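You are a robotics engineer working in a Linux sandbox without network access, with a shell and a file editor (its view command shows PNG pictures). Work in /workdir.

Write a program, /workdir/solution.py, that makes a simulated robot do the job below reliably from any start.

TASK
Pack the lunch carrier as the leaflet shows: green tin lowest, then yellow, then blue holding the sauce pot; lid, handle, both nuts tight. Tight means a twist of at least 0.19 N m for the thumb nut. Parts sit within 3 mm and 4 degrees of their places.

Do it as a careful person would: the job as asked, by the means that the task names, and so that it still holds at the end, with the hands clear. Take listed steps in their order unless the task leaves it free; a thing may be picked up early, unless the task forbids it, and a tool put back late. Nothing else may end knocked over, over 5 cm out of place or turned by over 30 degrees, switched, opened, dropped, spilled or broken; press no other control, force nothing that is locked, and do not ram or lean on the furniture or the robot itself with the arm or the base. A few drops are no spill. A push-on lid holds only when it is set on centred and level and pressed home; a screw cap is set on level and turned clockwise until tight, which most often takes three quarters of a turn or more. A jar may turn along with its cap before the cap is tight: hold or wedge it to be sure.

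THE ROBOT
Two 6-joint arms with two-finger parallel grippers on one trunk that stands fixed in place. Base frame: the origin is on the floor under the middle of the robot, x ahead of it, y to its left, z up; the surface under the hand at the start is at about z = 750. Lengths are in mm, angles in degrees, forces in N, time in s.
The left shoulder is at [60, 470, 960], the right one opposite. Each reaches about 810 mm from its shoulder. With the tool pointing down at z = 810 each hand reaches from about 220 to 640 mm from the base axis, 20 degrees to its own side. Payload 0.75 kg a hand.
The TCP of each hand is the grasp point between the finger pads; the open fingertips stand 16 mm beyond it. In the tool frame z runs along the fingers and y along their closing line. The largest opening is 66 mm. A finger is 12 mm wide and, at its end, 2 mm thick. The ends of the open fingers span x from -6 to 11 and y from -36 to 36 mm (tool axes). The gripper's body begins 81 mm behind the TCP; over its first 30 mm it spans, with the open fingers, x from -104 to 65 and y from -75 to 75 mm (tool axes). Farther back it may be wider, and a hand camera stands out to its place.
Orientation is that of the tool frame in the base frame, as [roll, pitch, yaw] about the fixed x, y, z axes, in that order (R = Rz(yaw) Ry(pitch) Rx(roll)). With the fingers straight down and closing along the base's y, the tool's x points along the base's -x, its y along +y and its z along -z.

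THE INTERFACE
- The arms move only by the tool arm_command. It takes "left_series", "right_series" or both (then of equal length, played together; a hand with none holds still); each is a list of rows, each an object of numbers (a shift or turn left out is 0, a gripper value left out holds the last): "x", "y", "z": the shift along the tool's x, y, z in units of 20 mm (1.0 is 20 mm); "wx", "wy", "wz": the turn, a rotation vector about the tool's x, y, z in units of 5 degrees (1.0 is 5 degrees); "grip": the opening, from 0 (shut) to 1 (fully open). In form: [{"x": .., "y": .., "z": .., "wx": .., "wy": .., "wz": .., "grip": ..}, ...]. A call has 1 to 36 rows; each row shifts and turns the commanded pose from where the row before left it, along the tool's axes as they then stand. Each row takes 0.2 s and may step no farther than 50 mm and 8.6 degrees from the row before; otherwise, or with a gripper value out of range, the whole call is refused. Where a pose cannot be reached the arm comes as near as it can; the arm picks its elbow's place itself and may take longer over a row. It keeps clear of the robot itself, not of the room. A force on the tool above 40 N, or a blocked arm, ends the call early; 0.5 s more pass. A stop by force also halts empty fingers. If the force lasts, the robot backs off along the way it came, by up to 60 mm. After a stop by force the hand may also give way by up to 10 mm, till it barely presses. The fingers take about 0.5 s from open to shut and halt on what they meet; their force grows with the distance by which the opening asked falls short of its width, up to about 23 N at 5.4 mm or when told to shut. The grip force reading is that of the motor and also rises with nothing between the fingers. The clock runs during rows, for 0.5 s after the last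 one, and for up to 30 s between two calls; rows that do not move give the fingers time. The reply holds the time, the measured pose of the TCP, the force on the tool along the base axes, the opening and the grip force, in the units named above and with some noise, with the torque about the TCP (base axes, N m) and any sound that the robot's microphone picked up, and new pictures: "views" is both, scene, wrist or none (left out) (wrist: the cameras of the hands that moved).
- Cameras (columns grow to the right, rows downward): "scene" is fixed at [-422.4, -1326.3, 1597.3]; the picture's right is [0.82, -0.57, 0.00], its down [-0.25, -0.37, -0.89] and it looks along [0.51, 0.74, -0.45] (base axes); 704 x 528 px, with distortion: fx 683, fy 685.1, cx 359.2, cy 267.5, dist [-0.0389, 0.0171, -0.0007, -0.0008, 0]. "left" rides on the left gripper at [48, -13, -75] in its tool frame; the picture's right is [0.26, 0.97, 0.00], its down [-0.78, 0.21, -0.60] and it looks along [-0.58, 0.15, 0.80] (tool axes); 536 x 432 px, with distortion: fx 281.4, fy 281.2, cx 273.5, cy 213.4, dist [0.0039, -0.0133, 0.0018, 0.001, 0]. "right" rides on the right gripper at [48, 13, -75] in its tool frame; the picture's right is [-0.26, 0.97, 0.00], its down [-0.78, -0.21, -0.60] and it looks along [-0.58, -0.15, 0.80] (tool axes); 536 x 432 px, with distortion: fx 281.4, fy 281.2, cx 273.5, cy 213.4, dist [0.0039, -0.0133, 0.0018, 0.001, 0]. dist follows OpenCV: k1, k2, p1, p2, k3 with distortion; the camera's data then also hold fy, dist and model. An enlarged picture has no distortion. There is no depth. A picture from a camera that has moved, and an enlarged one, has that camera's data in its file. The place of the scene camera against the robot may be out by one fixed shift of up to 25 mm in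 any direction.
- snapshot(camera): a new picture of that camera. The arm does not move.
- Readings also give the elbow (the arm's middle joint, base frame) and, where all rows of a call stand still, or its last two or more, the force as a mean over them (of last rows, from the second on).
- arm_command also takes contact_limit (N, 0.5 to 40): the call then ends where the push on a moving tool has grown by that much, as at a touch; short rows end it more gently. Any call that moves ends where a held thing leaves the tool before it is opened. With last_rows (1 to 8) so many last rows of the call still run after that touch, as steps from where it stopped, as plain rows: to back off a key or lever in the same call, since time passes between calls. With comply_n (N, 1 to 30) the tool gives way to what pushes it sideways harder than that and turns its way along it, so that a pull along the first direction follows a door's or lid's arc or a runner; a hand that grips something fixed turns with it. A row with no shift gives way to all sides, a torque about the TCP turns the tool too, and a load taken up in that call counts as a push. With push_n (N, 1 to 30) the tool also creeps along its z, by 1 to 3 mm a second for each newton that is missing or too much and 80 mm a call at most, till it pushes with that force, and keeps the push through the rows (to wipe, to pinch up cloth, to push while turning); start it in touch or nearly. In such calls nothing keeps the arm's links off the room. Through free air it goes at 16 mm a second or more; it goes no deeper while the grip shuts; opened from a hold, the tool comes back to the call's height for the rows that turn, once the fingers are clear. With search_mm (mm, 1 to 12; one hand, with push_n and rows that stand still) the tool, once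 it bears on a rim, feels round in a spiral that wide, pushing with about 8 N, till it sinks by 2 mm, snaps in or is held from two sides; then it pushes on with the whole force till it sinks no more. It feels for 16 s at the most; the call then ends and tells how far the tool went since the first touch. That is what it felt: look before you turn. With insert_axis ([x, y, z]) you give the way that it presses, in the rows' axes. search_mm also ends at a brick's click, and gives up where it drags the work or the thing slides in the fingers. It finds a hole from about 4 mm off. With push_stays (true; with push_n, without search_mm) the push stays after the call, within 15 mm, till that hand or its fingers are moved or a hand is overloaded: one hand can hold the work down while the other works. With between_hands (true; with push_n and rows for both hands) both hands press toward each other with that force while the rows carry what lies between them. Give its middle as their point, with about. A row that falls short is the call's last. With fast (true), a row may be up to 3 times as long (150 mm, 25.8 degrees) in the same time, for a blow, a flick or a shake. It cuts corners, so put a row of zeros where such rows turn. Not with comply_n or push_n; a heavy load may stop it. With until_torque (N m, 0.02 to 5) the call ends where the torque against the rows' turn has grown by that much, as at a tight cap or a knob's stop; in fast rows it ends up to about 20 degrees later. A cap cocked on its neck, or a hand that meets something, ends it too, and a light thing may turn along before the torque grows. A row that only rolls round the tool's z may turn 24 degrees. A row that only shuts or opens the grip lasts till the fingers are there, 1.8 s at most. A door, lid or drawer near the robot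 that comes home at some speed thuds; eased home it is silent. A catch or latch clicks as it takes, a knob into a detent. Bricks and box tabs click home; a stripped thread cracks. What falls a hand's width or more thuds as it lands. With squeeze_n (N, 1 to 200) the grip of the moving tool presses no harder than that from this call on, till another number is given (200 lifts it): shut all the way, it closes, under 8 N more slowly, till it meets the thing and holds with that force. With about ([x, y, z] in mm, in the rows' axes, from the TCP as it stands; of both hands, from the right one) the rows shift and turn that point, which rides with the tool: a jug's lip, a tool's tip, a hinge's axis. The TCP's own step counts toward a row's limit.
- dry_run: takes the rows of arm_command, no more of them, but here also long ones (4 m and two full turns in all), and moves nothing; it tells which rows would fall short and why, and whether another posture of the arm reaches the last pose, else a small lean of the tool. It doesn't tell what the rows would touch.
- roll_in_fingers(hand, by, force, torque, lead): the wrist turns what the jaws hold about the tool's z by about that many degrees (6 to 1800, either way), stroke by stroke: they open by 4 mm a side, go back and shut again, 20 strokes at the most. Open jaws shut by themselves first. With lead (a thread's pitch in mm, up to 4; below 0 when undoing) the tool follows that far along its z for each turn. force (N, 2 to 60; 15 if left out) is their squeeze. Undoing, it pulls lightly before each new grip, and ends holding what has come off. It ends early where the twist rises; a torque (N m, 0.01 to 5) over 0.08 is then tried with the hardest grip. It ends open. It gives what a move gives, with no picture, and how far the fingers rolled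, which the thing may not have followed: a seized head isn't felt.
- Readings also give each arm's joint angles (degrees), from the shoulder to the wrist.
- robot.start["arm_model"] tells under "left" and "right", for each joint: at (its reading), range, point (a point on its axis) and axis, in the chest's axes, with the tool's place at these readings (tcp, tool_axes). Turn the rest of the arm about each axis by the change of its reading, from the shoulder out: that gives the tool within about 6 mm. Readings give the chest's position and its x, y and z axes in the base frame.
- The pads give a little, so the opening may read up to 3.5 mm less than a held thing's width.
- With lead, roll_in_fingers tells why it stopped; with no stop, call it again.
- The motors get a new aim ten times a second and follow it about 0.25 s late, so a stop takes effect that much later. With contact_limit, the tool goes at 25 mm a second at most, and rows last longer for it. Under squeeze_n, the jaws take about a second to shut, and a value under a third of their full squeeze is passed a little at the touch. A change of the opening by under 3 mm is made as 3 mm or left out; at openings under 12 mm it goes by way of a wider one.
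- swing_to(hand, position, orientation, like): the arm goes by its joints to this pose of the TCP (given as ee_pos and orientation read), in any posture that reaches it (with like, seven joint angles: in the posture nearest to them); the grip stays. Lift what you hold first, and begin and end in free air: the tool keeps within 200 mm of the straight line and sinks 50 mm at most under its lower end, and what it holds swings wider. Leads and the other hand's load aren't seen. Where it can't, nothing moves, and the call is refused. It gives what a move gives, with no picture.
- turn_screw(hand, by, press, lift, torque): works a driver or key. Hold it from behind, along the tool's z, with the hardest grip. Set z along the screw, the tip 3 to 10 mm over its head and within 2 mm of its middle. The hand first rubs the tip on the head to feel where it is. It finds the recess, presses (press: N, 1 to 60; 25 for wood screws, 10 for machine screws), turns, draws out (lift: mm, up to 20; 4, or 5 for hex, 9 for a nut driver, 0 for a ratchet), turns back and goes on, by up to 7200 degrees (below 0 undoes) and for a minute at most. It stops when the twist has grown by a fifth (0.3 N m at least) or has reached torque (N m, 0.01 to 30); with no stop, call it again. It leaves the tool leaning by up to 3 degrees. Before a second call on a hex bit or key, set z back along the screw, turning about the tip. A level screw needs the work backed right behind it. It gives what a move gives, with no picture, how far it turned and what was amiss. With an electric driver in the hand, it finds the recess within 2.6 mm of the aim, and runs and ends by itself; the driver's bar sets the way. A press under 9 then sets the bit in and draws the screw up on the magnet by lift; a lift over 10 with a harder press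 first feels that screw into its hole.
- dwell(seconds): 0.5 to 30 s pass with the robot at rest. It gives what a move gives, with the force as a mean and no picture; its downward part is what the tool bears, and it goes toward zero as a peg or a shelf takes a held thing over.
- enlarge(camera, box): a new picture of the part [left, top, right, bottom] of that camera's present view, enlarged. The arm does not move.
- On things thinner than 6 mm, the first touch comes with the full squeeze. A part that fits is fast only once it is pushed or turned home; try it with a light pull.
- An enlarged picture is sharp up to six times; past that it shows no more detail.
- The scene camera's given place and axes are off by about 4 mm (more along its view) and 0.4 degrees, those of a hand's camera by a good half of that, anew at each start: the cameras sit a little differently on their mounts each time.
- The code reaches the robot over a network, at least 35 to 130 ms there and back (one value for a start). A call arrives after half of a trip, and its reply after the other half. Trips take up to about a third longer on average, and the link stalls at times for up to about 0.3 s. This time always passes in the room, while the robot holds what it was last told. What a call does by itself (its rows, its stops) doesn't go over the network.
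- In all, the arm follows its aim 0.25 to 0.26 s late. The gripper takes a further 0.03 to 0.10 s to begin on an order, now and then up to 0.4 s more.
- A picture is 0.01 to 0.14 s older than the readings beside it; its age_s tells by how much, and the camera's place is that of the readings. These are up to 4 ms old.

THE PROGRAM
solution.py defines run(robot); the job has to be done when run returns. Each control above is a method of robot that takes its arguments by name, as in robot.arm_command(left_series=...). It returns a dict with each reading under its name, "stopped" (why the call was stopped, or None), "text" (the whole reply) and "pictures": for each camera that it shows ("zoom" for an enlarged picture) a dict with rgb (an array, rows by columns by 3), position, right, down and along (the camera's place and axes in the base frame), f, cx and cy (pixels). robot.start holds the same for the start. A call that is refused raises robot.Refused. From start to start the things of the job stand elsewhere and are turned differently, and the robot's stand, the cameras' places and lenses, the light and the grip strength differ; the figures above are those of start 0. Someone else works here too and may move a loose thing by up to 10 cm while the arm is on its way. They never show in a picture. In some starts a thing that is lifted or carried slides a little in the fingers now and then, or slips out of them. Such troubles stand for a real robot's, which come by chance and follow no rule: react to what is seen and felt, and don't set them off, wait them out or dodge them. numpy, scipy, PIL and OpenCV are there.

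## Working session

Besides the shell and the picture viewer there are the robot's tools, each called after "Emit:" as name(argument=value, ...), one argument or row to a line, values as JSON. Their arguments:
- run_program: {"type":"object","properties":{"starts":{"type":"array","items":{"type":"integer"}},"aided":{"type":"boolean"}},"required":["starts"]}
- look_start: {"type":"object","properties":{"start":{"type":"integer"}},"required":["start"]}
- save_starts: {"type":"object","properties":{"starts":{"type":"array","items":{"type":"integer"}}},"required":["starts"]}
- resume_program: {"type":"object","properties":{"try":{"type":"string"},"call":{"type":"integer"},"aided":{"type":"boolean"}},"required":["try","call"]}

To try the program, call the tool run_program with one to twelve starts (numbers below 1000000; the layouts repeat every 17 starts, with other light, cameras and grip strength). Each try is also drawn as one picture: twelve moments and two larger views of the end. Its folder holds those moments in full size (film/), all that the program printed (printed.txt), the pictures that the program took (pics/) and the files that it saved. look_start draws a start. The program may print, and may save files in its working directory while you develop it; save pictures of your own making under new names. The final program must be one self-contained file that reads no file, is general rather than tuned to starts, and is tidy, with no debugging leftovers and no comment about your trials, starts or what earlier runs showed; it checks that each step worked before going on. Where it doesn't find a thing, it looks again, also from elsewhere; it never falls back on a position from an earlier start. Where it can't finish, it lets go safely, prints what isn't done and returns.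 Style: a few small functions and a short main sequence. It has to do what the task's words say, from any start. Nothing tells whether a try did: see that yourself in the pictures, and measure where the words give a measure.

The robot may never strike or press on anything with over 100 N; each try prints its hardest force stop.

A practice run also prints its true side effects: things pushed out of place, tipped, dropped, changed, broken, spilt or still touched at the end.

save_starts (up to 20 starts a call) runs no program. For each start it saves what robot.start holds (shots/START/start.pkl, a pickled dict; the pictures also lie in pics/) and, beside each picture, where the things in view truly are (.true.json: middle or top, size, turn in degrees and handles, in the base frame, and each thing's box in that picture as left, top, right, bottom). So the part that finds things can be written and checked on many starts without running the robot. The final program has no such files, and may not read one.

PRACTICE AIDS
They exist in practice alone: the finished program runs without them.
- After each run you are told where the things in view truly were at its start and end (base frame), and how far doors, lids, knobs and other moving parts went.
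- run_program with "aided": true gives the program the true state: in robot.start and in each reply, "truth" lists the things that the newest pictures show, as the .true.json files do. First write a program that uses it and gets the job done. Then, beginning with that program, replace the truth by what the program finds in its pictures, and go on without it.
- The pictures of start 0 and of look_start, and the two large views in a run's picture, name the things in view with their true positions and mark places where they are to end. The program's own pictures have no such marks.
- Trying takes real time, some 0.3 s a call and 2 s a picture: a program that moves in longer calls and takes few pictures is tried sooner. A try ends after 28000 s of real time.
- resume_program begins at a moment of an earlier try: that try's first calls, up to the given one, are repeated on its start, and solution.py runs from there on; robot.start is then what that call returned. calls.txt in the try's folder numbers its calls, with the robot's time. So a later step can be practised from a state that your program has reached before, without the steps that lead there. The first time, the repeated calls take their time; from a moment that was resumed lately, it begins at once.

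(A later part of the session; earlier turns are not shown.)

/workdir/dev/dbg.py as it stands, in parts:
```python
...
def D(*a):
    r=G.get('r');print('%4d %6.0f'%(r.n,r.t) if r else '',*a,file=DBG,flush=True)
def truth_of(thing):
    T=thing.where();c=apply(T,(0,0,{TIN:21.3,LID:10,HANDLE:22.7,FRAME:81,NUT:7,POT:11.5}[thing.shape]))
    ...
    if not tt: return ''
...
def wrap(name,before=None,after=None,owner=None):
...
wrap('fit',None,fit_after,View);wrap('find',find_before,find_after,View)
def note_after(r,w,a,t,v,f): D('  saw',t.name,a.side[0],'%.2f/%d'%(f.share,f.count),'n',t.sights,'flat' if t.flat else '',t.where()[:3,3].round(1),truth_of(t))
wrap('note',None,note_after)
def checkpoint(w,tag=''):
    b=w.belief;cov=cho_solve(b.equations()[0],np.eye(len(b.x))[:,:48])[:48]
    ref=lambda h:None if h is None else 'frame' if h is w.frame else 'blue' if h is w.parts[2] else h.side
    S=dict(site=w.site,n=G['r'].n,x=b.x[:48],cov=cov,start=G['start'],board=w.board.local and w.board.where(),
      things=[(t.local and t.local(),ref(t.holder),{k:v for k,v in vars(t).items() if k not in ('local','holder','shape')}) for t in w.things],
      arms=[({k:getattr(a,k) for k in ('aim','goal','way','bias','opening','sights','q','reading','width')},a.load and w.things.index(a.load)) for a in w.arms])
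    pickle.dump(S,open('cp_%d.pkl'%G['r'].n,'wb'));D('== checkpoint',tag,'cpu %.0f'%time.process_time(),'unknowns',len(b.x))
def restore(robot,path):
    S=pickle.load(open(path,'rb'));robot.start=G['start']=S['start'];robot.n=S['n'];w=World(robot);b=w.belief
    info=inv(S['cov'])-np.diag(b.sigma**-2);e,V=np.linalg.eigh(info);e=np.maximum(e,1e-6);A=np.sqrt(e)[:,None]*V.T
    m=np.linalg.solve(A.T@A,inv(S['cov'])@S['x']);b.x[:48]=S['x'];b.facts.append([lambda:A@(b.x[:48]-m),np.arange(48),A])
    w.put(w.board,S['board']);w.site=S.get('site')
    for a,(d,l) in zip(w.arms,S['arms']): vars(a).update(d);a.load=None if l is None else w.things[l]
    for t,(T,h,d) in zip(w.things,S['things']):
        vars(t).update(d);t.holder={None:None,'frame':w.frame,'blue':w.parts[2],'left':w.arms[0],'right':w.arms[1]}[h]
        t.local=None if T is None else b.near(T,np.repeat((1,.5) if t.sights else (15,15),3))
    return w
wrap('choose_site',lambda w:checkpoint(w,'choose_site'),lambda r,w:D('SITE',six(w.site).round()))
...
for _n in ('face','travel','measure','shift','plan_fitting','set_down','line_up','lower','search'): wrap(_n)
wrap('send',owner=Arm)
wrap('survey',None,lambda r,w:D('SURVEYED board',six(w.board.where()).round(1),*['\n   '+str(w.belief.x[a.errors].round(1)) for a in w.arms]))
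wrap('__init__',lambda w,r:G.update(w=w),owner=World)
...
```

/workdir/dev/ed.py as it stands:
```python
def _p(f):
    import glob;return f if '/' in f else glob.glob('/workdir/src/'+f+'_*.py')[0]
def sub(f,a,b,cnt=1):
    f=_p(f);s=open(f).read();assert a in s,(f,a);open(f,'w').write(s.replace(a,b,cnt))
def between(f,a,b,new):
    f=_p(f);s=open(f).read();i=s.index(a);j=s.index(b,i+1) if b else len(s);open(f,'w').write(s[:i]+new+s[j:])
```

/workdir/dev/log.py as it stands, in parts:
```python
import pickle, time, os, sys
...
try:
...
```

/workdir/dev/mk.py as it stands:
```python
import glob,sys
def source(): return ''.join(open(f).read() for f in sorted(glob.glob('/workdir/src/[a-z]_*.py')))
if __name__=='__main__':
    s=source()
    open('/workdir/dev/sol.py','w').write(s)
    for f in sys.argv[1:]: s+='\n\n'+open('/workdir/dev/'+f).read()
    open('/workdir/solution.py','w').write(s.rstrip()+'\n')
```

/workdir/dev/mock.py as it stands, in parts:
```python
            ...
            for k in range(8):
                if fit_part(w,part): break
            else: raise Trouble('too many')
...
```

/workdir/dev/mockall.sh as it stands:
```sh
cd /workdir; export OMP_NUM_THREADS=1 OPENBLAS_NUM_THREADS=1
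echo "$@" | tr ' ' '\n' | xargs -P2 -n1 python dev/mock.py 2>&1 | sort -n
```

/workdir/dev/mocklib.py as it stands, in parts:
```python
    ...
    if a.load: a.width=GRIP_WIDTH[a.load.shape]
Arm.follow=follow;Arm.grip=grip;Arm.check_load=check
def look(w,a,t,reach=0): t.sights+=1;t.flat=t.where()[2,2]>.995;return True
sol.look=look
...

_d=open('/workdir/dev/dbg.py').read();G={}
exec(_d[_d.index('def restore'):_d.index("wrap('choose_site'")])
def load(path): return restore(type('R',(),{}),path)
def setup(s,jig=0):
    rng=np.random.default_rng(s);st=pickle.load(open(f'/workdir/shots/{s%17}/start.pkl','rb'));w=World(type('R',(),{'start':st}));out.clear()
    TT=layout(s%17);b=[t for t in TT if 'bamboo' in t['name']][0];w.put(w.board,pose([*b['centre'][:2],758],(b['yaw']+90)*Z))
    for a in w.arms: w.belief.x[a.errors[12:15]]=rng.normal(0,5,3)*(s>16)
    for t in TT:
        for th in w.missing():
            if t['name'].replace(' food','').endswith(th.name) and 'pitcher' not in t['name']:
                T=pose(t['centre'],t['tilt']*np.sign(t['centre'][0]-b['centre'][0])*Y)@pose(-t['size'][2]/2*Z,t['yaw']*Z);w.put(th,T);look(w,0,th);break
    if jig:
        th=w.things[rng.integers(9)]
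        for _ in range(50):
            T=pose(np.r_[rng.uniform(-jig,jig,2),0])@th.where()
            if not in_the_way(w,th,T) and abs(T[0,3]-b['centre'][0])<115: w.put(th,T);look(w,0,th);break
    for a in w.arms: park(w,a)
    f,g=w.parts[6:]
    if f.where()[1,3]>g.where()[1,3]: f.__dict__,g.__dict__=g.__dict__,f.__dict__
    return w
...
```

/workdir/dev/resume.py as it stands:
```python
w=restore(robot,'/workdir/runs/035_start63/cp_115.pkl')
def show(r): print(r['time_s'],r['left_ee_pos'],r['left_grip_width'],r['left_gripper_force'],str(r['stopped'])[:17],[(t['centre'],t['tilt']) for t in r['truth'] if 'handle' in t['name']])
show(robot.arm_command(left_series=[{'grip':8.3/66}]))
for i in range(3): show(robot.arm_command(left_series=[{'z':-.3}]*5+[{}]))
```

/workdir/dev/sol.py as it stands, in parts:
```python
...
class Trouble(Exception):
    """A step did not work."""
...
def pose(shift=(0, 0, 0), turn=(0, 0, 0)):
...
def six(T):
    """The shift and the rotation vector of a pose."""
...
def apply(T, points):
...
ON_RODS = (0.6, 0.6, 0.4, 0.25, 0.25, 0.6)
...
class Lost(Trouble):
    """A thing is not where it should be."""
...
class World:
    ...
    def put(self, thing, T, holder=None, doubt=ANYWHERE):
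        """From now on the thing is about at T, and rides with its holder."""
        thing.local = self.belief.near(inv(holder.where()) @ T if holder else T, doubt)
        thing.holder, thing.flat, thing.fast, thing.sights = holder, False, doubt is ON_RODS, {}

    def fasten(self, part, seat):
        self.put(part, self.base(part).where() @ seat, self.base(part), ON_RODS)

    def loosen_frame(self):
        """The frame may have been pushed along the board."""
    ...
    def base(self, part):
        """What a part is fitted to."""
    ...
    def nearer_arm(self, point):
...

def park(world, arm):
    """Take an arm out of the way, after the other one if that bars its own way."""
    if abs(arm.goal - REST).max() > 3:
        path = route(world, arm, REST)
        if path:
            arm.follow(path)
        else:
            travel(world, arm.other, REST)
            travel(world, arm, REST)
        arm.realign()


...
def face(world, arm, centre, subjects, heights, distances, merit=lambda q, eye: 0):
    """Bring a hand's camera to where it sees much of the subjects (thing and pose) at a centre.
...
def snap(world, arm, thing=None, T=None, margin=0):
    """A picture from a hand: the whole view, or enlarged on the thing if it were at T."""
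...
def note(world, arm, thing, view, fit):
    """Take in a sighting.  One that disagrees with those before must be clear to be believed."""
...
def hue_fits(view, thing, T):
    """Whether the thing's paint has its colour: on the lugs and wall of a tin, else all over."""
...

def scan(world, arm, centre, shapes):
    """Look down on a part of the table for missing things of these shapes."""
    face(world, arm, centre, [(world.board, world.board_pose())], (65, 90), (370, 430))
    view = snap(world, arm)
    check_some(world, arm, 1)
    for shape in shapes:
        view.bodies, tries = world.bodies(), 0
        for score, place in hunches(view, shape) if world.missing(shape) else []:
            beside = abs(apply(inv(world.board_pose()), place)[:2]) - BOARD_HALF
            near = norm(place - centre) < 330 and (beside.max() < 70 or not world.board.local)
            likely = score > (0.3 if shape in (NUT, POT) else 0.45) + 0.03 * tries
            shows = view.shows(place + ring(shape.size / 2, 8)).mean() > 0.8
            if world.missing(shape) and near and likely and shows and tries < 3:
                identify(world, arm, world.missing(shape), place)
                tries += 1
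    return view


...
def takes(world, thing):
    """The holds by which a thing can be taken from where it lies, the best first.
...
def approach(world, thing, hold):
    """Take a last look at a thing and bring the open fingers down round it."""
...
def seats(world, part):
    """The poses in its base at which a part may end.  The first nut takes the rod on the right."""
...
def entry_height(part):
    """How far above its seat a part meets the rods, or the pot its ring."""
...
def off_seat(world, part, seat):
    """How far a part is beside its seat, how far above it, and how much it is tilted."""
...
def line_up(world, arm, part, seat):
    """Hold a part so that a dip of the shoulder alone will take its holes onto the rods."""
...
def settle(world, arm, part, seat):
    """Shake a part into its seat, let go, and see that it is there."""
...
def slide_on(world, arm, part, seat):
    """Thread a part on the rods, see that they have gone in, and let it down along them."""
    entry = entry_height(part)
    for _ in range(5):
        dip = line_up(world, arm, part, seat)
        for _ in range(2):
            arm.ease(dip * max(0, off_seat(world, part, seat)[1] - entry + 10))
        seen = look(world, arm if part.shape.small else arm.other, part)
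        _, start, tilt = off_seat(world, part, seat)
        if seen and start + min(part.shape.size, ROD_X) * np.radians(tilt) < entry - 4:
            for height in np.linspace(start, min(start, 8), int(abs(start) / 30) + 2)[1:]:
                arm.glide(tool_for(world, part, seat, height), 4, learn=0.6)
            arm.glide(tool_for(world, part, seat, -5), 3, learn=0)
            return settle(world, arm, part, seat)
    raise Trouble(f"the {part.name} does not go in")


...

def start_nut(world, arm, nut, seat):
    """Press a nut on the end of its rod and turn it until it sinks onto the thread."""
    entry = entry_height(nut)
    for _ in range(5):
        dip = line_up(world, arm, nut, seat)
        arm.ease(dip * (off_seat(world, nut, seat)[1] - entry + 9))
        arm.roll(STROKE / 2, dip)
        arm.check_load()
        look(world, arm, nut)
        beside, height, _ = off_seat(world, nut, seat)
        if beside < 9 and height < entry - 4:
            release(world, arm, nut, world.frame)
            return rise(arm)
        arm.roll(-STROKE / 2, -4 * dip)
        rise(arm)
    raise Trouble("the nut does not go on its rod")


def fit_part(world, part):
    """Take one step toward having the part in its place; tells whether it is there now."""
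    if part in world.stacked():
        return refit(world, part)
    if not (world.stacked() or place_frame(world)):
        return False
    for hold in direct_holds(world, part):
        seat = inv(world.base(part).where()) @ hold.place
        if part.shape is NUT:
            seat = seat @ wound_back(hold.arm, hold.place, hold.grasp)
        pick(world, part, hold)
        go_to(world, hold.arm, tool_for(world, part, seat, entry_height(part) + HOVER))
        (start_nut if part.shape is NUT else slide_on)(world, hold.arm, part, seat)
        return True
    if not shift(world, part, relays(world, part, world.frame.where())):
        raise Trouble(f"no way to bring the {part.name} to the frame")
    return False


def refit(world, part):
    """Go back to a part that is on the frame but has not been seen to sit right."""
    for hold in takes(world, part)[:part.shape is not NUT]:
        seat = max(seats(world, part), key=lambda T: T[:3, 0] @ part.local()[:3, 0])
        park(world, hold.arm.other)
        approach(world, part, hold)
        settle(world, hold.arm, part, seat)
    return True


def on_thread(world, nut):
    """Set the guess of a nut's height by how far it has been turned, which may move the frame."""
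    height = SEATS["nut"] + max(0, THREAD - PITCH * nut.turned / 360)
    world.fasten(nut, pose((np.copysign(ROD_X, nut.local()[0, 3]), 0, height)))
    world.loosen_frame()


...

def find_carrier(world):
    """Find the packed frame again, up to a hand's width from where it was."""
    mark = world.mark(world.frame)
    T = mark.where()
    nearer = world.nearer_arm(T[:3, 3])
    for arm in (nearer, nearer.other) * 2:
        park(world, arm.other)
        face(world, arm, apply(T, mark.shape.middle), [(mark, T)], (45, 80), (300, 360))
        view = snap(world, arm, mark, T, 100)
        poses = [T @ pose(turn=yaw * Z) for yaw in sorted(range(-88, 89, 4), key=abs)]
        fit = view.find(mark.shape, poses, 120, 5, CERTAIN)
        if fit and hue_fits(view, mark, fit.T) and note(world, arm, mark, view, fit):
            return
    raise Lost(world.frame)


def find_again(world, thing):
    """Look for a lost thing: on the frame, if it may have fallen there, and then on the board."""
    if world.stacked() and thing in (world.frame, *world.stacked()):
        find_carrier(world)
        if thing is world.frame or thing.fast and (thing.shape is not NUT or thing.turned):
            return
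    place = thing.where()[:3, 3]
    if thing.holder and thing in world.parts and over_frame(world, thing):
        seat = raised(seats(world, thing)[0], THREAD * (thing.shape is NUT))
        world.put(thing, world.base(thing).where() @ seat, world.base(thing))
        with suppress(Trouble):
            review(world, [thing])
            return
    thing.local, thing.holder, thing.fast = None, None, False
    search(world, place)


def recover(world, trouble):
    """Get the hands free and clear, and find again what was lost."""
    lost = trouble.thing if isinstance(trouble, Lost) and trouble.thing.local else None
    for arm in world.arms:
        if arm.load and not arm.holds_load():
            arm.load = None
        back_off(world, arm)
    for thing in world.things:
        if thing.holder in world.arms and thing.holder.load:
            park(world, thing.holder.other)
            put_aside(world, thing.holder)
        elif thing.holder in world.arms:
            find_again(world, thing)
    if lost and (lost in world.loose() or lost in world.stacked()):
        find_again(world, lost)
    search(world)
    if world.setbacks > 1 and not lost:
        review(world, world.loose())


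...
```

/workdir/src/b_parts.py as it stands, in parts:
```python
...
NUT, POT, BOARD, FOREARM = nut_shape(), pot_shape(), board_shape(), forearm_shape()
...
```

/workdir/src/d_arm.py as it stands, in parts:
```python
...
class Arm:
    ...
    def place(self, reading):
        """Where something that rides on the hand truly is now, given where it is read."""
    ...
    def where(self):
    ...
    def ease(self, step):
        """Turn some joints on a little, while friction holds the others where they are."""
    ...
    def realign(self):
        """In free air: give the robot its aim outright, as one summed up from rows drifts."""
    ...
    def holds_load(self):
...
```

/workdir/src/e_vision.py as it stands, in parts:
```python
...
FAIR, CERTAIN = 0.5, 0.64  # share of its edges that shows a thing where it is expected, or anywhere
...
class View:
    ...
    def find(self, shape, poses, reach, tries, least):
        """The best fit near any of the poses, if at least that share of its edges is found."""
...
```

```bash
cd /workdir; cat > tmp/e2.py <<'E'
import sys; sys.path.insert(0,'dev')
from ed import *
sub('f','holder, False, doubt is ON_RODS, {}','holder, False, False, {}')
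sub('f','''self.base(part), ON_RODS)
''','''self.base(part), ON_RODS)
        part.fast = True
''')
sub('h','''        park(world, arm)
        arm.realign()
''','''        park(world, arm)
''')
sub('k','''        return refit(world, part)
''','''        return part.fast or part.shape is NUT or refit(world, part)
''')
between('k','''    for hold in takes(world, part)[:part''','''def on_thread''','''    seat = max(seats(world, part), key=lambda T: T[:3, 0] @ part.local()[:3, 0])
    for hold in takes(world, part):
        park(world, hold.arm.other)
        approach(world, part, hold)
        settle(world, hold.arm, part, seat)
        return True
    raise Trouble(f"no way to take hold of the {part.name}")


''')
sub('k','''def start_nut(''','''def on_rod(world, nut):
    beside, height, _ = off_seat(world, nut, seats(world, nut)[0])
    return beside < 9 and height < entry_height(nut) - 4


def start_nut(''')
sub('k','''        beside, height, _ = off_seat(world, nut, seat)
        if beside < 9 and height < entry - 4:
''','''        if on_rod(world, nut):
''')
sub('k','''    entry = entry_height(nut)
    for _ in range(5):
        dip = line_up(world, arm, nut, seat)
        arm.ease(dip * (off_seat(world, nut, seat)[1] - entry + 9))''','''    for _ in range(5):
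        dip = line_up(world, arm, nut, seat)
        arm.ease(dip * (off_seat(world, nut, seat)[1] - entry_height(nut) + 9))''')
sub('l','''        if arm.load and not arm.holds_load():
''','''        if arm.load and (not arm.holds_load() or arm.load.shape is NUT and on_rod(world, arm.load)):
''')
between('l','''def find_carrier(''','''def find_again(''','''def find_carrier(world):
    """Find the packed frame again, up to a hand's width from where it was."""
    mark = world.mark(world.frame)
    centre = apply(mark.where(), mark.shape.middle)
    for arm in (world.nearer_arm(centre), world.nearer_arm(centre).other) * 2:
        park(world, arm.other)
        face(world, arm, centre, [(mark, mark.where())], (45, 80), (300, 360))
        if look_round(world, arm, mark):
            return
    raise Lost(world.frame)


''')
sub('h','''def scan(world''','''def look_round(world, arm, thing):
    """Look for a large thing far round where it should be, then closely at the likeliest place."""
    T = thing.where()
    for reach, yaws, least in ((120, range(-88, 89, 4), 0), (12, (0, 4, -4), CERTAIN)):
        view = snap(world, arm, thing, T, reach)
        fit = view.find(thing.shape, [T @ pose(turn=yaw * Z) for yaw in yaws], reach, 5, least)
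        if not fit:
            return False
        T = fit.T
    return hue_fits(view, thing, T) and note(world, arm, thing, view, fit)


def scan(world''')
# dev
d='/workdir/dev/dbg.py'
sub(d,"""D('  saw',t.name,a.side[0],'%.2f/%d'%(f.share,f.count),'n',t.sights,'flat' if t.flat else '',t.where()[:3,3].round(1),truth_of(t))""","""D('  saw' if r else '  REFUSED %s'%six(inv(t.where())@v.where()@inv(v.T)@f.T).round(1),t.name,a.side[0],'%.2f/%d'%(f.share,f.count),'n',len((w.frame if t.fast else t).sights),'flat' if t.flat else '',t.where()[:3,3].round(1),truth_of(t))""")
sub(d,"{k:v for k,v in vars(t).items() if k not in ('local','holder','shape')}) for t in w.things]","{k:dict(enumerate(v.values())) if k=='sights' else v for k,v in vars(t).items() if k not in ('local','holder','shape')}) for t in [w.frame,*w.parts]]")
sub(d,"a.load and w.things.index(a.load)","a.load and [w.frame,*w.parts].index(a.load)")
sub(d,"'q','reading','width')","'q','reading','width','posture')")
sub(d,"np.repeat((1,.5) if t.sights else (15,15),3))","ON_RODS if t.fast else np.repeat((1,.5) if t.sights else (15,15),3))")
sub(d,"wrap('send',owner=Arm)","""wrap('send',owner=Arm)
wrap('realign',lambda a:G.update(q0=a.q,p0=a.reading[:3,3],n1=G['r'].n),lambda r,a:(norm(a.reading[:3,3]-G['p0'])>5 or abs(a.q-G['q0']).max()>2 or G['r'].n==G['n1']) and D(' realign',a.side[0],G['r'].n-G['n1'],(a.reading[:3,3]-G['p0']).round(1),(a.q-G['q0']).round(1)),Arm)""")
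m='/workdir/dev/mocklib.py'
sub(m,"t.sights+=1;","s=(w.frame if t.fast else t).sights;s[len(s)]=1;")
sub(m,"Arm.follow=follow;","Arm.realign=lambda a:0;Arm.follow=follow;")
between(m,"    f,g=w.parts[6:]","    return w","    w.parts[6:]=sorted(w.parts[6:],key=lambda n:n.where()[1,3])\n")
sub('/workdir/dev/mock.py',"if fit_part(w,part): break","if (screw_on if part.shape is NUT else fit_part)(w,part): break")
E
python tmp/e2.py && python dev/mk.py && time sh dev/mockall.sh 0 1 2 3 4 5 6 7 8 9 10 11 12 13 14 15 16 | cut -c1-260
```

```text
0 14 handle:r0>(529,-215,-60) nut:r15>(393,25,-30) nut:l0>(457,201,0) frame:r15>(417,-7,-90) GREEN:l15 YELLOW:r0 BLUE:l15 SAUCE:l15 LID:r0 HANDLE:r30 NUT:r0 NUT:l0 hold:r45 hold:l44 | 50s
1 14 handle:r0>(557,-261,-105) nut:r0>(401,-34,-151) nut:l15>(404,141,179) frame:r15>(425,-2,-91) GREEN:l15 YELLOW:r0 BLUE:l15 SAUCE:l15 LID:r0 HANDLE:r30 NUT:r0 NUT:l0 hold:r44 hold:l45 | 50s
2 15 handle:l15>(421,174,-104) nut:r15>(400,30,-89) nut:l0>(476,271,-89) frame:l30>(425,-1,-89) GREEN:l15 YELLOW:r0 BLUE:l15 SAUCE:l15 LID:r0 HANDLE:l30 nut:r15>(556,-222,91) NUT:r0 NUT:l0 hold:r44 hold:l45 | 55s
3 12 frame:l0>(369,18,90) GREEN:l0 YELLOW:r0 BLUE:l0 SAUCE:l0 LID:r0 HANDLE:l30 NUT:r0 nut:r15>(257,-30,150) NUT:l0 hold:r44 hold:l45 | 55s
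4 15 yellow:r0>(546,-332,-120) frame:r15>(498,-188,-75) green:l44>(530,-44,-75) GREEN:r15 YELLOW:r0 blue:l44>(530,-44,-75) BLUE:r15 SAUCE:r30 LID:r30 HANDLE:r0 NUT:r0 nut:r15>(586,-284,60) NUT:r0 hold:l75 hold:l60 | 53s
5 13 handle:l0>(307,326,-90) nut:l15>(355,310,-120) frame:l0>(323,54,-104) GREEN:l0 YELLOW:r0 BLUE:l0 SAUCE:l0 LID:r0 HANDLE:l0 NUT:r0 NUT:l0 hold:r59 hold:l45 | 59s
6 17 handle:r0>(600,-350,-120) yellow:r0>(496,-334,-120) frame:r15>(480,-174,-75) green:l30>(504,-30,-75) GREEN:r44 YELLOW:r0 blue:l30>(504,-30,105) BLUE:r15 sauce:r44>(456,-270,180) SAUCE:r15 LID:r0 HANDLE:r0 NUT:r0 nut:r30>(576,-270,-30) NUT:r0 hold:l60 hold
7 13 frame:l15>(429,-3,-90) GREEN:l15 YELLOW:r0 BLUE:l15 sauce:l0>(357,221,180) SAUCE:l15 LID:r0 HANDLE:r33 NUT:r0 nut:r30>(357,125,90) NUT:l0 hold:r44 hold:l45 | 42s
8 15 handle:l15>(447,192,-104) nut:r15>(407,-32,-60) nut:l15>(415,272,-60) frame:l30>(431,0,-90) GREEN:l15 YELLOW:r15 BLUE:l15 SAUCE:l15 LID:r0 HANDLE:l30 nut:r15>(551,-240,150) NUT:r0 NUT:l0 hold:r44 hold:l45 | 47s
9 13 handle:r0>(435,-288,-104) frame:r0>(379,-16,-90) GREEN:l15 YELLOW:r0 BLUE:l0 SAUCE:l15 LID:r0 HANDLE:r15 NUT:r0 nut:r15>(307,112,60) NUT:l0 hold:r44 hold:l45 | 50s
10 14 handle:l0>(360,338,-91) yellow:r0>(375,-157,-76) frame:l0>(402,1,-91) GREEN:l15 YELLOW:r0 BLUE:l0 SAUCE:l15 LID:r0 HANDLE:l15 NUT:r0 nut:l0>(348,130,-31) NUT:l0 hold:r45 hold:l44 | 40s
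11 14 handle:l0>(389,178,-120) nut:r0>(357,2,0) nut:l15>(445,162,0) frame:l0>(381,34,-104) GREEN:l0 YELLOW:r15 BLUE:l0 SAUCE:l0 LID:r0 HANDLE:l15 NUT:r0 NUT:l0 hold:r59 hold:l45 | 43s
12 15 handle:l0>(407,244,-90) yellow:r0>(495,-124,-90) frame:l15>(431,4,-90) GREEN:l15 YELLOW:r15 BLUE:l15 SAUCE:l15 LID:r0 HANDLE:l30 nut:r30>(463,-156,-60) NUT:r0 nut:l15>(423,148,-30) NUT:l0 hold:r44 hold:l45 | 40s
13 14 handle:l0>(323,110,-104) frame:r0>(379,-18,-90) GREEN:l15 YELLOW:r0 BLUE:l0 sauce:l0>(307,222,150) SAUCE:l15 LID:r0 HANDLE:l15 NUT:r0 nut:r15>(307,110,-90) NUT:l0 hold:r45 hold:l44 | 44s
14 15 handle:l0>(444,194,-76) nut:r30>(396,-252,119) nut:r0>(400,-28,149) nut:l15>(477,274,179) frame:l15>(425,19,-105) GREEN:l0 YELLOW:r15 BLUE:l0 SAUCE:l15 LID:r0 HANDLE:l30 NUT:r0 NUT:l0 hold:r45 hold:l44 | 64s
15 14 handle:r0>(493,-276,-60) green:l0>(509,92,-90) frame:r0>(421,-4,-90) GREEN:l15 YELLOW:r0 BLUE:l15 SAUCE:l15 LID:r0 HANDLE:r30 NUT:r0 nut:l30>(357,124,29) NUT:l0 hold:r45 hold:l44 | 40s
16 13 handle:l0>(469,210,-166) frame:r0>(425,3,-91) GREEN:l15 YELLOW:r15 BLUE:l0 SAUCE:l15 LID:r0 HANDLE:l30 NUT:r0 nut:l44>(499,129,-31) NUT:l0 hold:r44 hold:l45 | 31s
real	7m4.722s
user	13m36.987s
sys	0m3.217s
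```

```bash
cd /workdir; for d in runs/038_*; do echo $d $(( $(stat -c %Y $d/dbg.txt) - $(stat -c %Y $(ls $d/fits/* | head -1)) )) $(tail -1 $d/dbg.txt); done; cat dev/times.py | head -20; python dev/mk.py log.py dbg.py
```

```text
runs/038_start68 3480 797 1838 == checkpoint END cpu 215 unknowns 1362
runs/038_start69 2302 648 1455 == checkpoint END cpu 285 unknowns 1284
runs/038_start70 3452 782 1821 == checkpoint END cpu 226 unknowns 1332
runs/038_start72 3781 889 2048 == checkpoint END cpu 267 unknowns 1542
runs/038_start74 2222 696 1606 == checkpoint END cpu 251 unknowns 1194
runs/038_start76 2860 751 1744 == checkpoint END cpu 256 unknowns 1344
runs/038_start78 3155 725 1654 == checkpoint END cpu 199 unknowns 1248
runs/038_start79 2996 723 1608 == checkpoint END cpu 212 unknowns 1200
runs/038_start80 2063 538 1322 == checkpoint END cpu 259 unknowns 1116
runs/038_start82 3929 956 2128 == checkpoint END cpu 283 unknowns 1704
runs/038_start83 3342 860 1999 == checkpoint END cpu 245 unknowns 1452
runs/038_start84 2925 685 1561 == checkpoint END cpu 174 unknowns 1164
import pickle,sys,glob,collections
f=open(glob.glob('/workdir/runs/%s*/log.pkl'%sys.argv[1].replace(':','_start'))[0],'rb');t=0;S=collections.defaultdict(lambda:[0,0,0,0])
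while True:
    try: n,name,kw,r=pickle.load(f)
    except EOFError: break
    rows=kw.get('left_series') or kw.get('right_series') or []
    k=name
    if rows:
        k='grip' if 'grip' in rows[0] else 'torque' if 'until_torque' in kw else 'roll' if abs(rows[0].get('wz',0))>1.2 and abs(rows[0]['x'])+abs(rows[0]['y'])<.5 and len(rows)>30 else 'short' if len(rows)<10 else 'mid' if len(rows)<25 else 'long'
    t1=r.get('time_s',t);S[k][0]+=1;S[k][1]+=t1-t;S[k][2]+=len(rows);t=t1;S[k][3]+=r.get('real',0)
for k,v in S.items(): print(k,v[0],'calls %.0f s'%v[1],v[2],'rows','real %.0f'%v[3])
```

Emit:
run_program(
  starts=[86,88,89,90,91,92,93,94,96,97,98,100],
  aided=true,
)

```text
start 86: the program ran to its end; ended at 1724 s after 816 calls; force stops 0; side effects: none; picture: runs/039_start86/film.png
truly, at the start (base frame, mm): carrier frame middle [524.0, -36.0, 839.0], turned -91.0 degrees; green food tin middle [532.0, 148.0, 779.0], turned -91.0 degrees; yellow food tin middle [441.0, -220.0, 779.0], turned -91.0 degrees; blue food tin middle [478.0, 376.0, 779.0], turned -18.0 degrees; red sauce pot middle [440.0, 192.0, 769.0], turned 41.0 degrees; carrier lid middle [482.0, -414.0, 768.0], turned 27.0 degrees; carrier handle middle [414.0, -30.0, 781.0], turned -91.0 degrees; thumb nut middle [526.0, -188.0, 765.0], turned -109.0 degrees; thumb nut middle [374.0, -116.0, 762.0], turned -153.0 degrees; long bamboo board middle [489.0, -36.0, 754.0], turned -91.0 degrees; rice crumb middle [662.0, -226.0, 753.0], turned -90.0 degrees; rice crumb middle [657.0, -182.0, 753.0], turned 120.0 degrees; rice crumb middle [690.0, -202.0, 753.0], turned -20.0 degrees; rice crumb middle [722.0, -214.0, 753.0], turned -170.0 degrees; lunch leaflet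 middle [713.0, -35.0, 874.0], turned -90.0 degrees; dirty spoon middle [830.0, -311.0, 766.0], turned 1.0 degrees
truly, at the end (base frame, mm): carrier frame middle [438.0, -3.0, 839.0], turned -93.0 degrees; green food tin middle [438.0, -3.0, 787.0], turned -93.0 degrees; yellow food tin middle [438.0, -2.0, 824.0], turned -93.0 degrees; blue food tin middle [437.0, -3.0, 862.0], turned -93.0 degrees; red sauce pot middle [438.0, -4.0, 865.0], turned 6.0 degrees; carrier lid middle [437.0, -2.0, 889.0], turned 87.0 degrees; carrier handle middle [437.0, -2.0, 922.0], turned -93.0 degrees; thumb nut middle [434.0, -71.0, 914.0], turned -8.0 degrees; thumb nut middle [441.0, 65.0, 914.0], turned 8.0 degrees

start 88: the program ran to its end; ended at 1635 s after 711 calls; force stops 0; side effects: none; picture: runs/039_start88/film.png
truly, at the start (base frame, mm): carrier frame middle [371.0, 60.0, 839.0], turned 96.0 degrees; green food tin middle [385.0, 235.0, 779.0], turned -90.0 degrees; yellow food tin middle [300.0, -135.0, 779.0], turned -90.0 degrees; blue food tin middle [288.0, 473.0, 779.0], turned -115.0 degrees; red sauce pot middle [267.0, 243.0, 769.0], turned 136.0 degrees; carrier lid middle [296.0, -319.0, 768.0], turned 97.0 degrees; carrier handle middle [270.0, 55.0, 781.0], turned -90.0 degrees; thumb nut middle [400.0, -99.0, 765.0], turned -132.0 degrees; thumb nut middle [415.0, -145.0, 765.0], turned -90.0 degrees; long bamboo board middle [345.0, 50.0, 754.0], turned -90.0 degrees; rice crumb middle [500.0, -148.0, 753.0], turned 50.0 degrees; rice crumb middle [507.0, -82.0, 753.0], turned 120.0 degrees; rice crumb middle [512.0, -126.0, 753.0], turned -90.0 degrees; rice crumb middle [540.0, -102.0, 753.0], turned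 -20.0 degrees; lunch leaflet middle [563.0, 65.0, 874.0], turned -90.0 degrees; rice crumb middle [572.0, -114.0, 753.0], turned -170.0 degrees
truly, at the end (base frame, mm): carrier frame middle [383.0, 23.0, 839.0], turned 88.0 degrees; green food tin middle [384.0, 22.0, 787.0], turned 88.0 degrees; yellow food tin middle [384.0, 24.0, 824.0], turned -92.0 degrees; blue food tin middle [384.0, 22.0, 862.0], turned 88.0 degrees; red sauce pot middle [385.0, 22.0, 865.0], turned 103.0 degrees; carrier lid middle [383.0, 23.0, 889.0], turned 89.0 degrees; carrier handle middle [383.0, 23.0, 922.0], turned -91.0 degrees; thumb nut middle [385.0, 91.0, 914.0], turned 47.0 degrees; thumb nut middle [381.0, -45.0, 914.0], turned 177.0 degrees; pitcher lid middle [753.0, -430.0, 985.0], turned -170.0 degrees; dish rag middle [619.0, 364.0, 753.0], its own corners [[520.0, 470.0, 754.0], [602.0, 222.0, 754.0], [712.0, 259.0, 755.0], [634.0, 504.0, 753.0]], 99% lying open; amber pitcher middle [729.0, -434.0, 860.0], turned -170.0 degrees

start 89: the program ran to its end; ended at 1917 s after 863 calls; force stops 0; side effects: none; picture: runs/039_start89/film.png
truly, at the start (base frame, mm): carrier frame middle [573.0, -92.0, 839.0], turned -90.0 degrees; green food tin middle [577.0, 93.0, 779.0], turned -90.0 degrees; yellow food tin middle [492.0, -253.0, 779.0], turned -178.0 degrees; blue food tin middle [501.0, 286.0, 779.0], turned -59.0 degrees; red sauce pot middle [462.0, 78.0, 769.0], turned -90.0 degrees; carrier lid middle [654.0, -418.0, 767.0], turned -89.0 degrees; carrier handle middle [440.0, -36.0, 781.0], turned -95.0 degrees; thumb nut middle [464.0, -356.0, 765.0], turned 83.0 degrees; thumb nut middle [641.0, -288.0, 765.0],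 turned 4.0 degrees; long bamboo board middle [538.0, -92.0, 754.0], turned -90.0 degrees
truly, at the end (base frame, mm): carrier frame middle [475.0, -164.0, 839.0], turned -72.0 degrees; green food tin middle [475.0, -164.0, 787.0], turned -72.0 degrees; yellow food tin middle [475.0, -164.0, 824.0], turned -73.0 degrees; blue food tin middle [475.0, -165.0, 862.0], turned -72.0 degrees; red sauce pot middle [476.0, -165.0, 865.0], turned -45.0 degrees; carrier lid middle [474.0, -165.0, 889.0], turned -72.0 degrees; carrier handle middle [474.0, -165.0, 922.0], turned -72.0 degrees; thumb nut middle [496.0, -229.0, 914.0], turned 150.0 degrees; thumb nut middle [454.0, -99.0, 914.0], turned 46.0 degrees

start 90: the program ran to its end; ended at 1758 s after 798 calls; force stops 0; side effects: none; picture: runs/039_start90/film.png
truly, at the start (base frame, mm): carrier frame middle [422.0, 70.0, 839.0], turned -90.0 degrees; green food tin middle [426.0, 255.0, 779.0], turned -90.0 degrees; yellow food tin middle [309.0, -196.0, 779.0], turned 93.0 degrees; blue food tin middle [361.0, 490.0, 779.0], turned -166.0 degrees; red sauce pot middle [325.0, 210.0, 769.0], turned -100.0 degrees; carrier lid middle [471.0, -248.0, 768.0], turned 124.0 degrees; carrier handle middle [312.0, 75.0, 781.0], turned -90.0 degrees; thumb nut middle [409.0, -75.0, 765.0], turned -35.0 degrees; thumb nut middle [356.0, -39.0, 765.0], turned -61.0 degrees; long bamboo board middle [387.0, 70.0, 754.0], turned -90.0 degrees; lunch leaflet middle [613.0, 115.0, 874.0], turned -90.0 degrees
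truly, at the end (base frame, mm): carrier frame middle [323.0, 52.0, 839.0], turned -111.0 degrees; green food tin middle [324.0, 51.0, 787.0], turned -111.0 degrees; yellow food tin middle [324.0, 52.0, 824.0], turned 69.0 degrees; blue food tin middle [323.0, 53.0, 862.0], turned 69.0 degrees; red sauce pot middle [323.0, 52.0, 865.0], turned -93.0 degrees; carrier lid middle [322.0, 53.0, 889.0], turned 69.0 degrees; carrier handle middle [322.0, 52.0, 922.0], turned -111.0 degrees; thumb nut middle [298.0, -11.0, 914.0], turned 90.0 degrees; thumb nut middle [347.0, 115.0, 914.0], turned -99.0 degrees; pitcher lid middle [803.0, -380.0, 985.0], turned -170.0 degrees; dish rag middle [669.0, 414.0, 753.0], its own corners [[570.0, 520.0, 754.0], [652.0, 272.0, 754.0], [762.0, 309.0, 755.0], [684.0, 554.0, 753.0]], 99% lying open; amber pitcher middle [779.0, -384.0, 860.0], turned -170.0 degrees
lost the frame

start 91: the program ran to its end; ended at 2144 s after 987 calls; force stops 0; side effects: none; picture: runs/039_start91/film.png
truly, at the start (base frame, mm): carrier frame middle [579.0, -110.0, 839.0], turned -90.0 degrees; green food tin middle [523.0, 96.0, 779.0], turned -88.0 degrees; yellow food tin middle [500.0, -295.0, 779.0], turned -90.0 degrees; blue food tin middle [566.0, 287.0, 779.0], turned 73.0 degrees; red sauce pot middle [428.0, 57.0, 767.0], turned -173.0 degrees; carrier lid middle [505.0, -485.0, 768.0], turned 166.0 degrees; carrier handle middle [447.0, -106.0, 781.0], turned -94.0 degrees; thumb nut middle [635.0, -220.0, 765.0], turned -71.0 degrees; thumb nut middle [583.0, -282.0, 765.0], turned -97.0 degrees; long bamboo board middle [544.0, -110.0, 754.0], turned -90.0 degrees; rice crumb middle [700.0, -298.0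, 753.0], turned 50.0 degrees; rice crumb middle [712.0, -276.0, 753.0], turned -90.0 degrees
truly, at the end (base frame, mm): carrier frame middle [481.0, -168.0, 839.0], turned -75.0 degrees; green food tin middle [481.0, -168.0, 787.0], turned -75.0 degrees; yellow food tin middle [481.0, -169.0, 824.0], turned 106.0 degrees; blue food tin middle [481.0, -168.0, 862.0], turned 105.0 degrees; red sauce pot middle [482.0, -167.0, 865.0], turned -128.0 degrees; carrier lid middle [481.0, -168.0, 889.0], turned -75.0 degrees; carrier handle middle [480.0, -167.0, 922.0], turned -75.0 degrees; thumb nut middle [463.0, -102.0, 914.0], turned -100.0 degrees; thumb nut middle [499.0, -233.0, 914.0], turned 8.0 degrees
lost the frame
lost the nut
lost the nut
lost the nut
the right arm stopped: stopped in row 6 (right hand): the held thing left the tool; the commanded pose is now the measured one

start 92: the program ran to its end; ended at 1794 s after 839 calls; force stops 0; side effects: none; picture: runs/039_start92/film.png
truly, at the start (base frame, mm): carrier frame middle [480.0, -3.0, 839.0], turned -90.0 degrees; green food tin middle [483.0, 183.0, 779.0], turned -90.0 degrees; yellow food tin middle [400.0, -163.0, 779.0], turned -174.0 degrees; blue food tin middle [361.0, 383.0, 779.0], turned 117.0 degrees; red sauce pot middle [327.0, 215.0, 767.0], turned 178.0 degrees; carrier lid middle [492.0, -332.0, 768.0], turned -90.0 degrees; carrier handle middle [345.0, 50.0, 781.0], turned 78.0 degrees; thumb nut middle [553.0, -191.0, 765.0], turned 48.0 degrees; thumb nut middle [382.0, -306.0, 765.0], turned 143.0 degrees; long bamboo board middle [445.0, -3.0, 754.0], turned -90.0 degrees; lunch leaflet middle [663.0, 15.0, 874.0], turned -90.0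 degrees
truly, at the end (base frame, mm): carrier frame middle [443.0, 2.0, 839.0], turned -93.0 degrees; green food tin middle [444.0, 2.0, 787.0], turned -93.0 degrees; yellow food tin middle [443.0, 3.0, 824.0], turned 87.0 degrees; blue food tin middle [443.0, 2.0, 862.0], turned 87.0 degrees; red sauce pot middle [444.0, 1.0, 865.0], turned 140.0 degrees; carrier lid middle [443.0, 2.0, 889.0], turned -93.0 degrees; carrier handle middle [443.0, 3.0, 922.0], turned 87.0 degrees; thumb nut middle [446.0, 70.0, 914.0], turned -141.0 degrees; thumb nut middle [439.0, -66.0, 914.0], turned 108.0 degrees; rice crumb middle [600.0, -198.0, 753.0], turned 50.0 degrees; pitcher lid middle [853.0, -480.0, 985.0], turned -170.0 degrees
the left arm stopped: stopped in row 6 (left hand): the held thing left the tool; the commanded pose is now the measured one

start 93: the program ran to its end; ended at 1776 s after 848 calls; force stops 0; side effects: none; picture: runs/039_start93/film.png
truly, at the start (base frame, mm): carrier frame middle [530.0, 0.0, 839.0], turned -90.0 degrees; green food tin middle [535.0, 185.0, 779.0], turned -90.0 degrees; yellow food tin middle [437.0, -173.0, 779.0], turned -155.0 degrees; blue food tin middle [531.0, 354.0, 779.0], turned 158.0 degrees; red sauce pot middle [400.0, 222.0, 769.0], turned 35.0 degrees; carrier lid middle [503.0, -376.0, 768.0], turned -8.0 degrees; carrier handle middle [420.0, 5.0, 781.0], turned -90.0 degrees; thumb nut middle [565.0, -135.0, 765.0], turned -90.0 degrees; thumb nut middle [592.0, -217.0, 765.0], turned 162.0 degrees; long bamboo board middle [495.0, 0.0, 754.0], turned -90.0 degrees; rice crumb middle [662.0, -176.0, 753.0], turned -90.0 degrees; lunch leaflet middle [713.0, 15.0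, 874.0], turned -90.0 degrees; rice crumb middle [722.0, -164.0, 753.0], turned -170.0 degrees
truly, at the end (base frame, mm): carrier frame middle [436.0, -107.0, 839.0], turned -80.0 degrees; green food tin middle [437.0, -109.0, 787.0], turned -80.0 degrees; yellow food tin middle [437.0, -108.0, 824.0], turned -80.0 degrees; blue food tin middle [437.0, -108.0, 862.0], turned 100.0 degrees; red sauce pot middle [437.0, -107.0, 865.0], turned 18.0 degrees; carrier lid middle [437.0, -108.0, 889.0], turned -80.0 degrees; carrier handle middle [436.0, -107.0, 922.0], turned -80.0 degrees; thumb nut middle [425.0, -40.0, 914.0], turned -125.0 degrees; thumb nut middle [448.0, -174.0, 914.0], turned 118.0 degrees
lost the green tin

start 94: the program ran to its end; ended at 1662 s after 780 calls; force stops 0; side effects: none; picture: runs/039_start94/film.png
truly, at the start (base frame, mm): carrier frame middle [430.0, -64.0, 839.0], turned -90.0 degrees; green food tin middle [435.0, 121.0, 779.0], turned -90.0 degrees; yellow food tin middle [351.0, -249.0, 779.0], turned -90.0 degrees; blue food tin middle [413.0, 310.0, 779.0], turned 33.0 degrees; red sauce pot middle [296.0, 61.0, 769.0], turned 35.0 degrees; carrier lid middle [460.0, -433.0, 768.0], turned 12.0 degrees; carrier handle middle [320.0, -59.0, 781.0], turned -90.0 degrees; thumb nut middle [436.0, -176.0, 765.0], turned -13.0 degrees; thumb nut middle [497.0, -248.0, 765.0], turned -66.0 degrees; long bamboo board middle [395.0, -64.0, 754.0], turned -90.0 degrees; lunch leaflet middle [613.0, -35.0, 874.0], turned -90.0 degrees
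truly, at the end (base frame, mm): carrier frame middle [382.0, -20.0, 839.0], turned -93.0 degrees; green food tin middle [383.0, -20.0, 786.0], turned -93.0 degrees; yellow food tin middle [382.0, -19.0, 824.0], turned -93.0 degrees; blue food tin middle [382.0, -20.0, 862.0], turned 87.0 degrees; red sauce pot middle [381.0, -20.0, 865.0], turned 62.0 degrees; carrier lid middle [382.0, -19.0, 889.0], turned 87.0 degrees; carrier handle middle [382.0, -19.0, 922.0], turned -93.0 degrees; thumb nut middle [385.0, 48.0, 914.0], turned 88.0 degrees; thumb nut middle [379.0, -87.0, 914.0], turned -49.0 degrees; rice crumb middle [550.0, -248.0, 753.0], turned 50.0 degrees; pitcher lid middle [803.0, -530.0, 985.0], turned -170.0 degrees; rice crumb middle [562.0, -226.0, 753.0], turned -90.0 degrees; rice crumb middle [557.0, -182.0, 753.0], turned 120.0 degrees; rice crumb middle [590.0, -202.0, 753.0], turned -20.0 degrees
the right arm stopped: stopped in row 6 (right hand): the held thing left the tool; the commanded pose is now the measured one

start 96: the program ran to its end; ended at 1901 s after 889 calls; force stops 0; side effects: none; picture: runs/039_start96/film.png
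truly, at the start (base frame, mm): carrier frame middle [480.0, 50.0, 839.0], turned -90.0 degrees; green food tin middle [526.0, 274.0, 779.0], turned 178.0 degrees; yellow food tin middle [400.0, -135.0, 779.0], turned -90.0 degrees; blue food tin middle [423.0, 434.0, 779.0], turned -180.0 degrees; red sauce pot middle [340.0, 196.0, 769.0], turned 57.0 degrees; carrier lid middle [507.0, -334.0, 768.0], turned 85.0 degrees; carrier handle middle [368.0, 67.0, 781.0], turned -102.0 degrees; thumb nut middle [559.0, -196.0, 761.0], turned -22.0 degrees; thumb nut middle [368.0, -262.0, 765.0], turned -117.0 degrees; long bamboo board middle [445.0, 50.0, 754.0], turned -90.0 degrees; lunch leaflet middle [663.0, 65.0, 874.0], turned -90.0 degrees; rice crumb middle [612.0, -126.0, 753.0], turned -90.0 degrees; rice crumb middle [640.0, -102.0, 753.0], turned -20.0 degrees
truly, at the end (base frame, mm): carrier frame middle [393.0, 38.0, 839.0], turned -106.0 degrees; green food tin middle [393.0, 38.0, 787.0], turned -106.0 degrees; yellow food tin middle [392.0, 38.0, 824.0], turned 74.0 degrees; blue food tin middle [393.0, 39.0, 862.0], turned 74.0 degrees; red sauce pot middle [394.0, 38.0, 865.0], turned 72.0 degrees; carrier lid middle [393.0, 39.0, 889.0], turned 74.0 degrees; carrier handle middle [392.0, 39.0, 922.0], turned -106.0 degrees; thumb nut middle [411.0, 104.0, 914.0], turned -37.0 degrees; thumb nut middle [374.0, -27.0, 914.0], turned 35.0 degrees

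start 97: the program ran to its end; ended at 2002 s after 906 calls; force stops 0; side effects: none; picture: runs/039_start97/film.png
truly, at the start (base frame, mm): carrier frame middle [530.0, 100.0, 839.0], turned -90.0 degrees; green food tin middle [523.0, 278.0, 779.0], turned 5.0 degrees; yellow food tin middle [450.0, -85.0, 779.0], turned -90.0 degrees; blue food tin middle [461.0, 514.0, 779.0], turned -8.0 degrees; red sauce pot middle [437.0, 404.0, 769.0], turned 118.0 degrees; carrier lid middle [593.0, -222.0, 768.0], turned 72.0 degrees; carrier handle middle [388.0, 90.0, 781.0], turned -90.0 degrees; thumb nut middle [565.0, -35.0, 765.0], turned -90.0 degrees; thumb nut middle [439.0, 137.0, 765.0], turned -34.0 degrees; long bamboo board middle [495.0, 100.0, 754.0], turned -90.0 degrees; rice crumb middle [657.0, -32.0, 753.0], turned 120.0 degrees; rice crumb middle [662.0, -76.0, 753.0], turned -90.0 degrees; rice crumb middle [690.0, -52.0, 753.0], turned -20.0 degrees; lunch leaflet middle [713.0, 115.0, 874.0], turned -90.0 degrees; rice crumb middle [722.0, -64.0, 753.0], turned -170.0 degrees
truly, at the end (base frame, mm): carrier frame middle [441.0, 108.0, 839.0], turned -121.0 degrees; green food tin middle [442.0, 107.0, 787.0], turned -121.0 degrees; yellow food tin middle [442.0, 108.0, 825.0], turned -121.0 degrees; blue food tin middle [442.0, 109.0, 863.0], turned -120.0 degrees; red sauce pot middle [442.0, 108.0, 866.0], turned 58.0 degrees; carrier lid middle [441.0, 109.0, 889.0], turned 60.0 degrees; carrier handle middle [441.0, 108.0, 922.0], turned -120.0 degrees; thumb nut middle [406.0, 49.0, 915.0], turned 90.0 degrees; thumb nut middle [476.0, 166.0, 914.0], turned -97.0 degrees
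lost the yellow tin
the left arm stopped: stopped in row 20 (left hand): the held thing left the tool; the commanded pose is now the measured one
no way to hold the carrier
no way to hold the carrier
no way to hold the carrier
no way to hold the carrier
no way to hold the carrier
no way to hold the carrier
Not done: tighten the second nut; tighten the first nut

start 98: the program ran to its end; ended at 1707 s after 826 calls; force stops 0; side effects: none; picture: runs/039_start98/film.png
truly, at the start (base frame, mm): carrier frame middle [430.0, -50.0, 839.0], turned -90.0 degrees; green food tin middle [435.0, 135.0, 779.0], turned -90.0 degrees; yellow food tin middle [350.0, -235.0, 779.0], turned -90.0 degrees; blue food tin middle [401.0, 322.0, 779.0], turned 148.0 degrees; red sauce pot middle [276.0, 196.0, 766.0], turned 139.0 degrees; carrier lid middle [462.0, -429.0, 768.0], turned -171.0 degrees; carrier handle middle [320.0, -45.0, 781.0], turned -90.0 degrees; thumb nut middle [447.0, -276.0, 765.0], turned 107.0 degrees; thumb nut middle [349.0, -341.0, 765.0], turned 87.0 degrees; long bamboo board middle [395.0, -50.0, 754.0], turned -90.0 degrees; lunch leaflet middle [613.0, -35.0, 874.0], turned -90.0 degrees
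truly, at the end (base frame, mm): carrier frame middle [394.0, -21.0, 839.0], turned -89.0 degrees; green food tin middle [394.0, -21.0, 787.0], turned -88.0 degrees; yellow food tin middle [394.0, -21.0, 824.0], turned -89.0 degrees; blue food tin middle [393.0, -21.0, 862.0], turned 91.0 degrees; red sauce pot middle [394.0, -22.0, 865.0], turned 111.0 degrees; carrier lid middle [393.0, -21.0, 889.0], turned -89.0 degrees; carrier handle middle [393.0, -21.0, 922.0], turned -89.0 degrees; thumb nut middle [393.0, 47.0, 914.0], turned -58.0 degrees; thumb nut middle [395.0, -89.0, 914.0], turned 48.0 degrees; rice crumb middle [550.0, -248.0, 753.0], turned 50.0 degrees; pitcher lid middle [803.0, -530.0, 985.0], turned -170.0 degrees; rice crumb middle [562.0, -226.0, 753.0], turned -90.0 degrees; rice crumb middle [557.0, -182.0, 753.0], turned 120.0 degrees; rice crumb middle [590.0, -202.0, 753.0], turned -20.0 degrees

start 100: the program ran to its end; ended at 1770 s after 809 calls; force stops 0; side effects: none; picture: runs/039_start100/film.png
truly, at the start (base frame, mm): carrier frame middle [480.0, -100.0, 839.0], turned -90.0 degrees; green food tin middle [485.0, 85.0, 779.0], turned -90.0 degrees; yellow food tin middle [400.0, -285.0, 779.0], turned -90.0 degrees; blue food tin middle [410.0, 311.0, 779.0], turned 155.0 degrees; red sauce pot middle [343.0, 46.0, 769.0], turned 8.0 degrees; carrier lid middle [452.0, -474.0, 768.0], turned 147.0 degrees; carrier handle middle [370.0, -95.0, 781.0], turned -90.0 degrees; thumb nut middle [327.0, -53.0, 760.0], turned 16.0 degrees; thumb nut middle [514.0, -208.0, 765.0], turned -64.0 degrees; long bamboo board middle [445.0, -100.0, 754.0], turned -90.0 degrees; lunch leaflet middle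 [663.0, -85.0, 874.0], turned -90.0 degrees
truly, at the end (base frame, mm): carrier frame middle [428.0, -8.0, 839.0], turned -87.0 degrees; green food tin middle [428.0, -8.0, 787.0], turned -87.0 degrees; yellow food tin middle [428.0, -7.0, 824.0], turned -87.0 degrees; blue food tin middle [428.0, -8.0, 862.0], turned 93.0 degrees; red sauce pot middle [428.0, -9.0, 865.0], turned -22.0 degrees; carrier lid middle [428.0, -8.0, 889.0], turned -87.0 degrees; carrier handle middle [427.0, -8.0, 922.0], turned -87.0 degrees; thumb nut middle [424.0, 60.0, 914.0], turned -172.0 degrees; thumb nut middle [431.0, -75.0, 914.0], turned 82.0 degrees; rice crumb middle [612.0, -276.0, 753.0], turned -90.0 degrees; rice crumb middle [607.0, -232.0, 753.0], turned 120.0 degrees; rice crumb middle [640.0, -252.0, 753.0], turned -20.0 degrees
```

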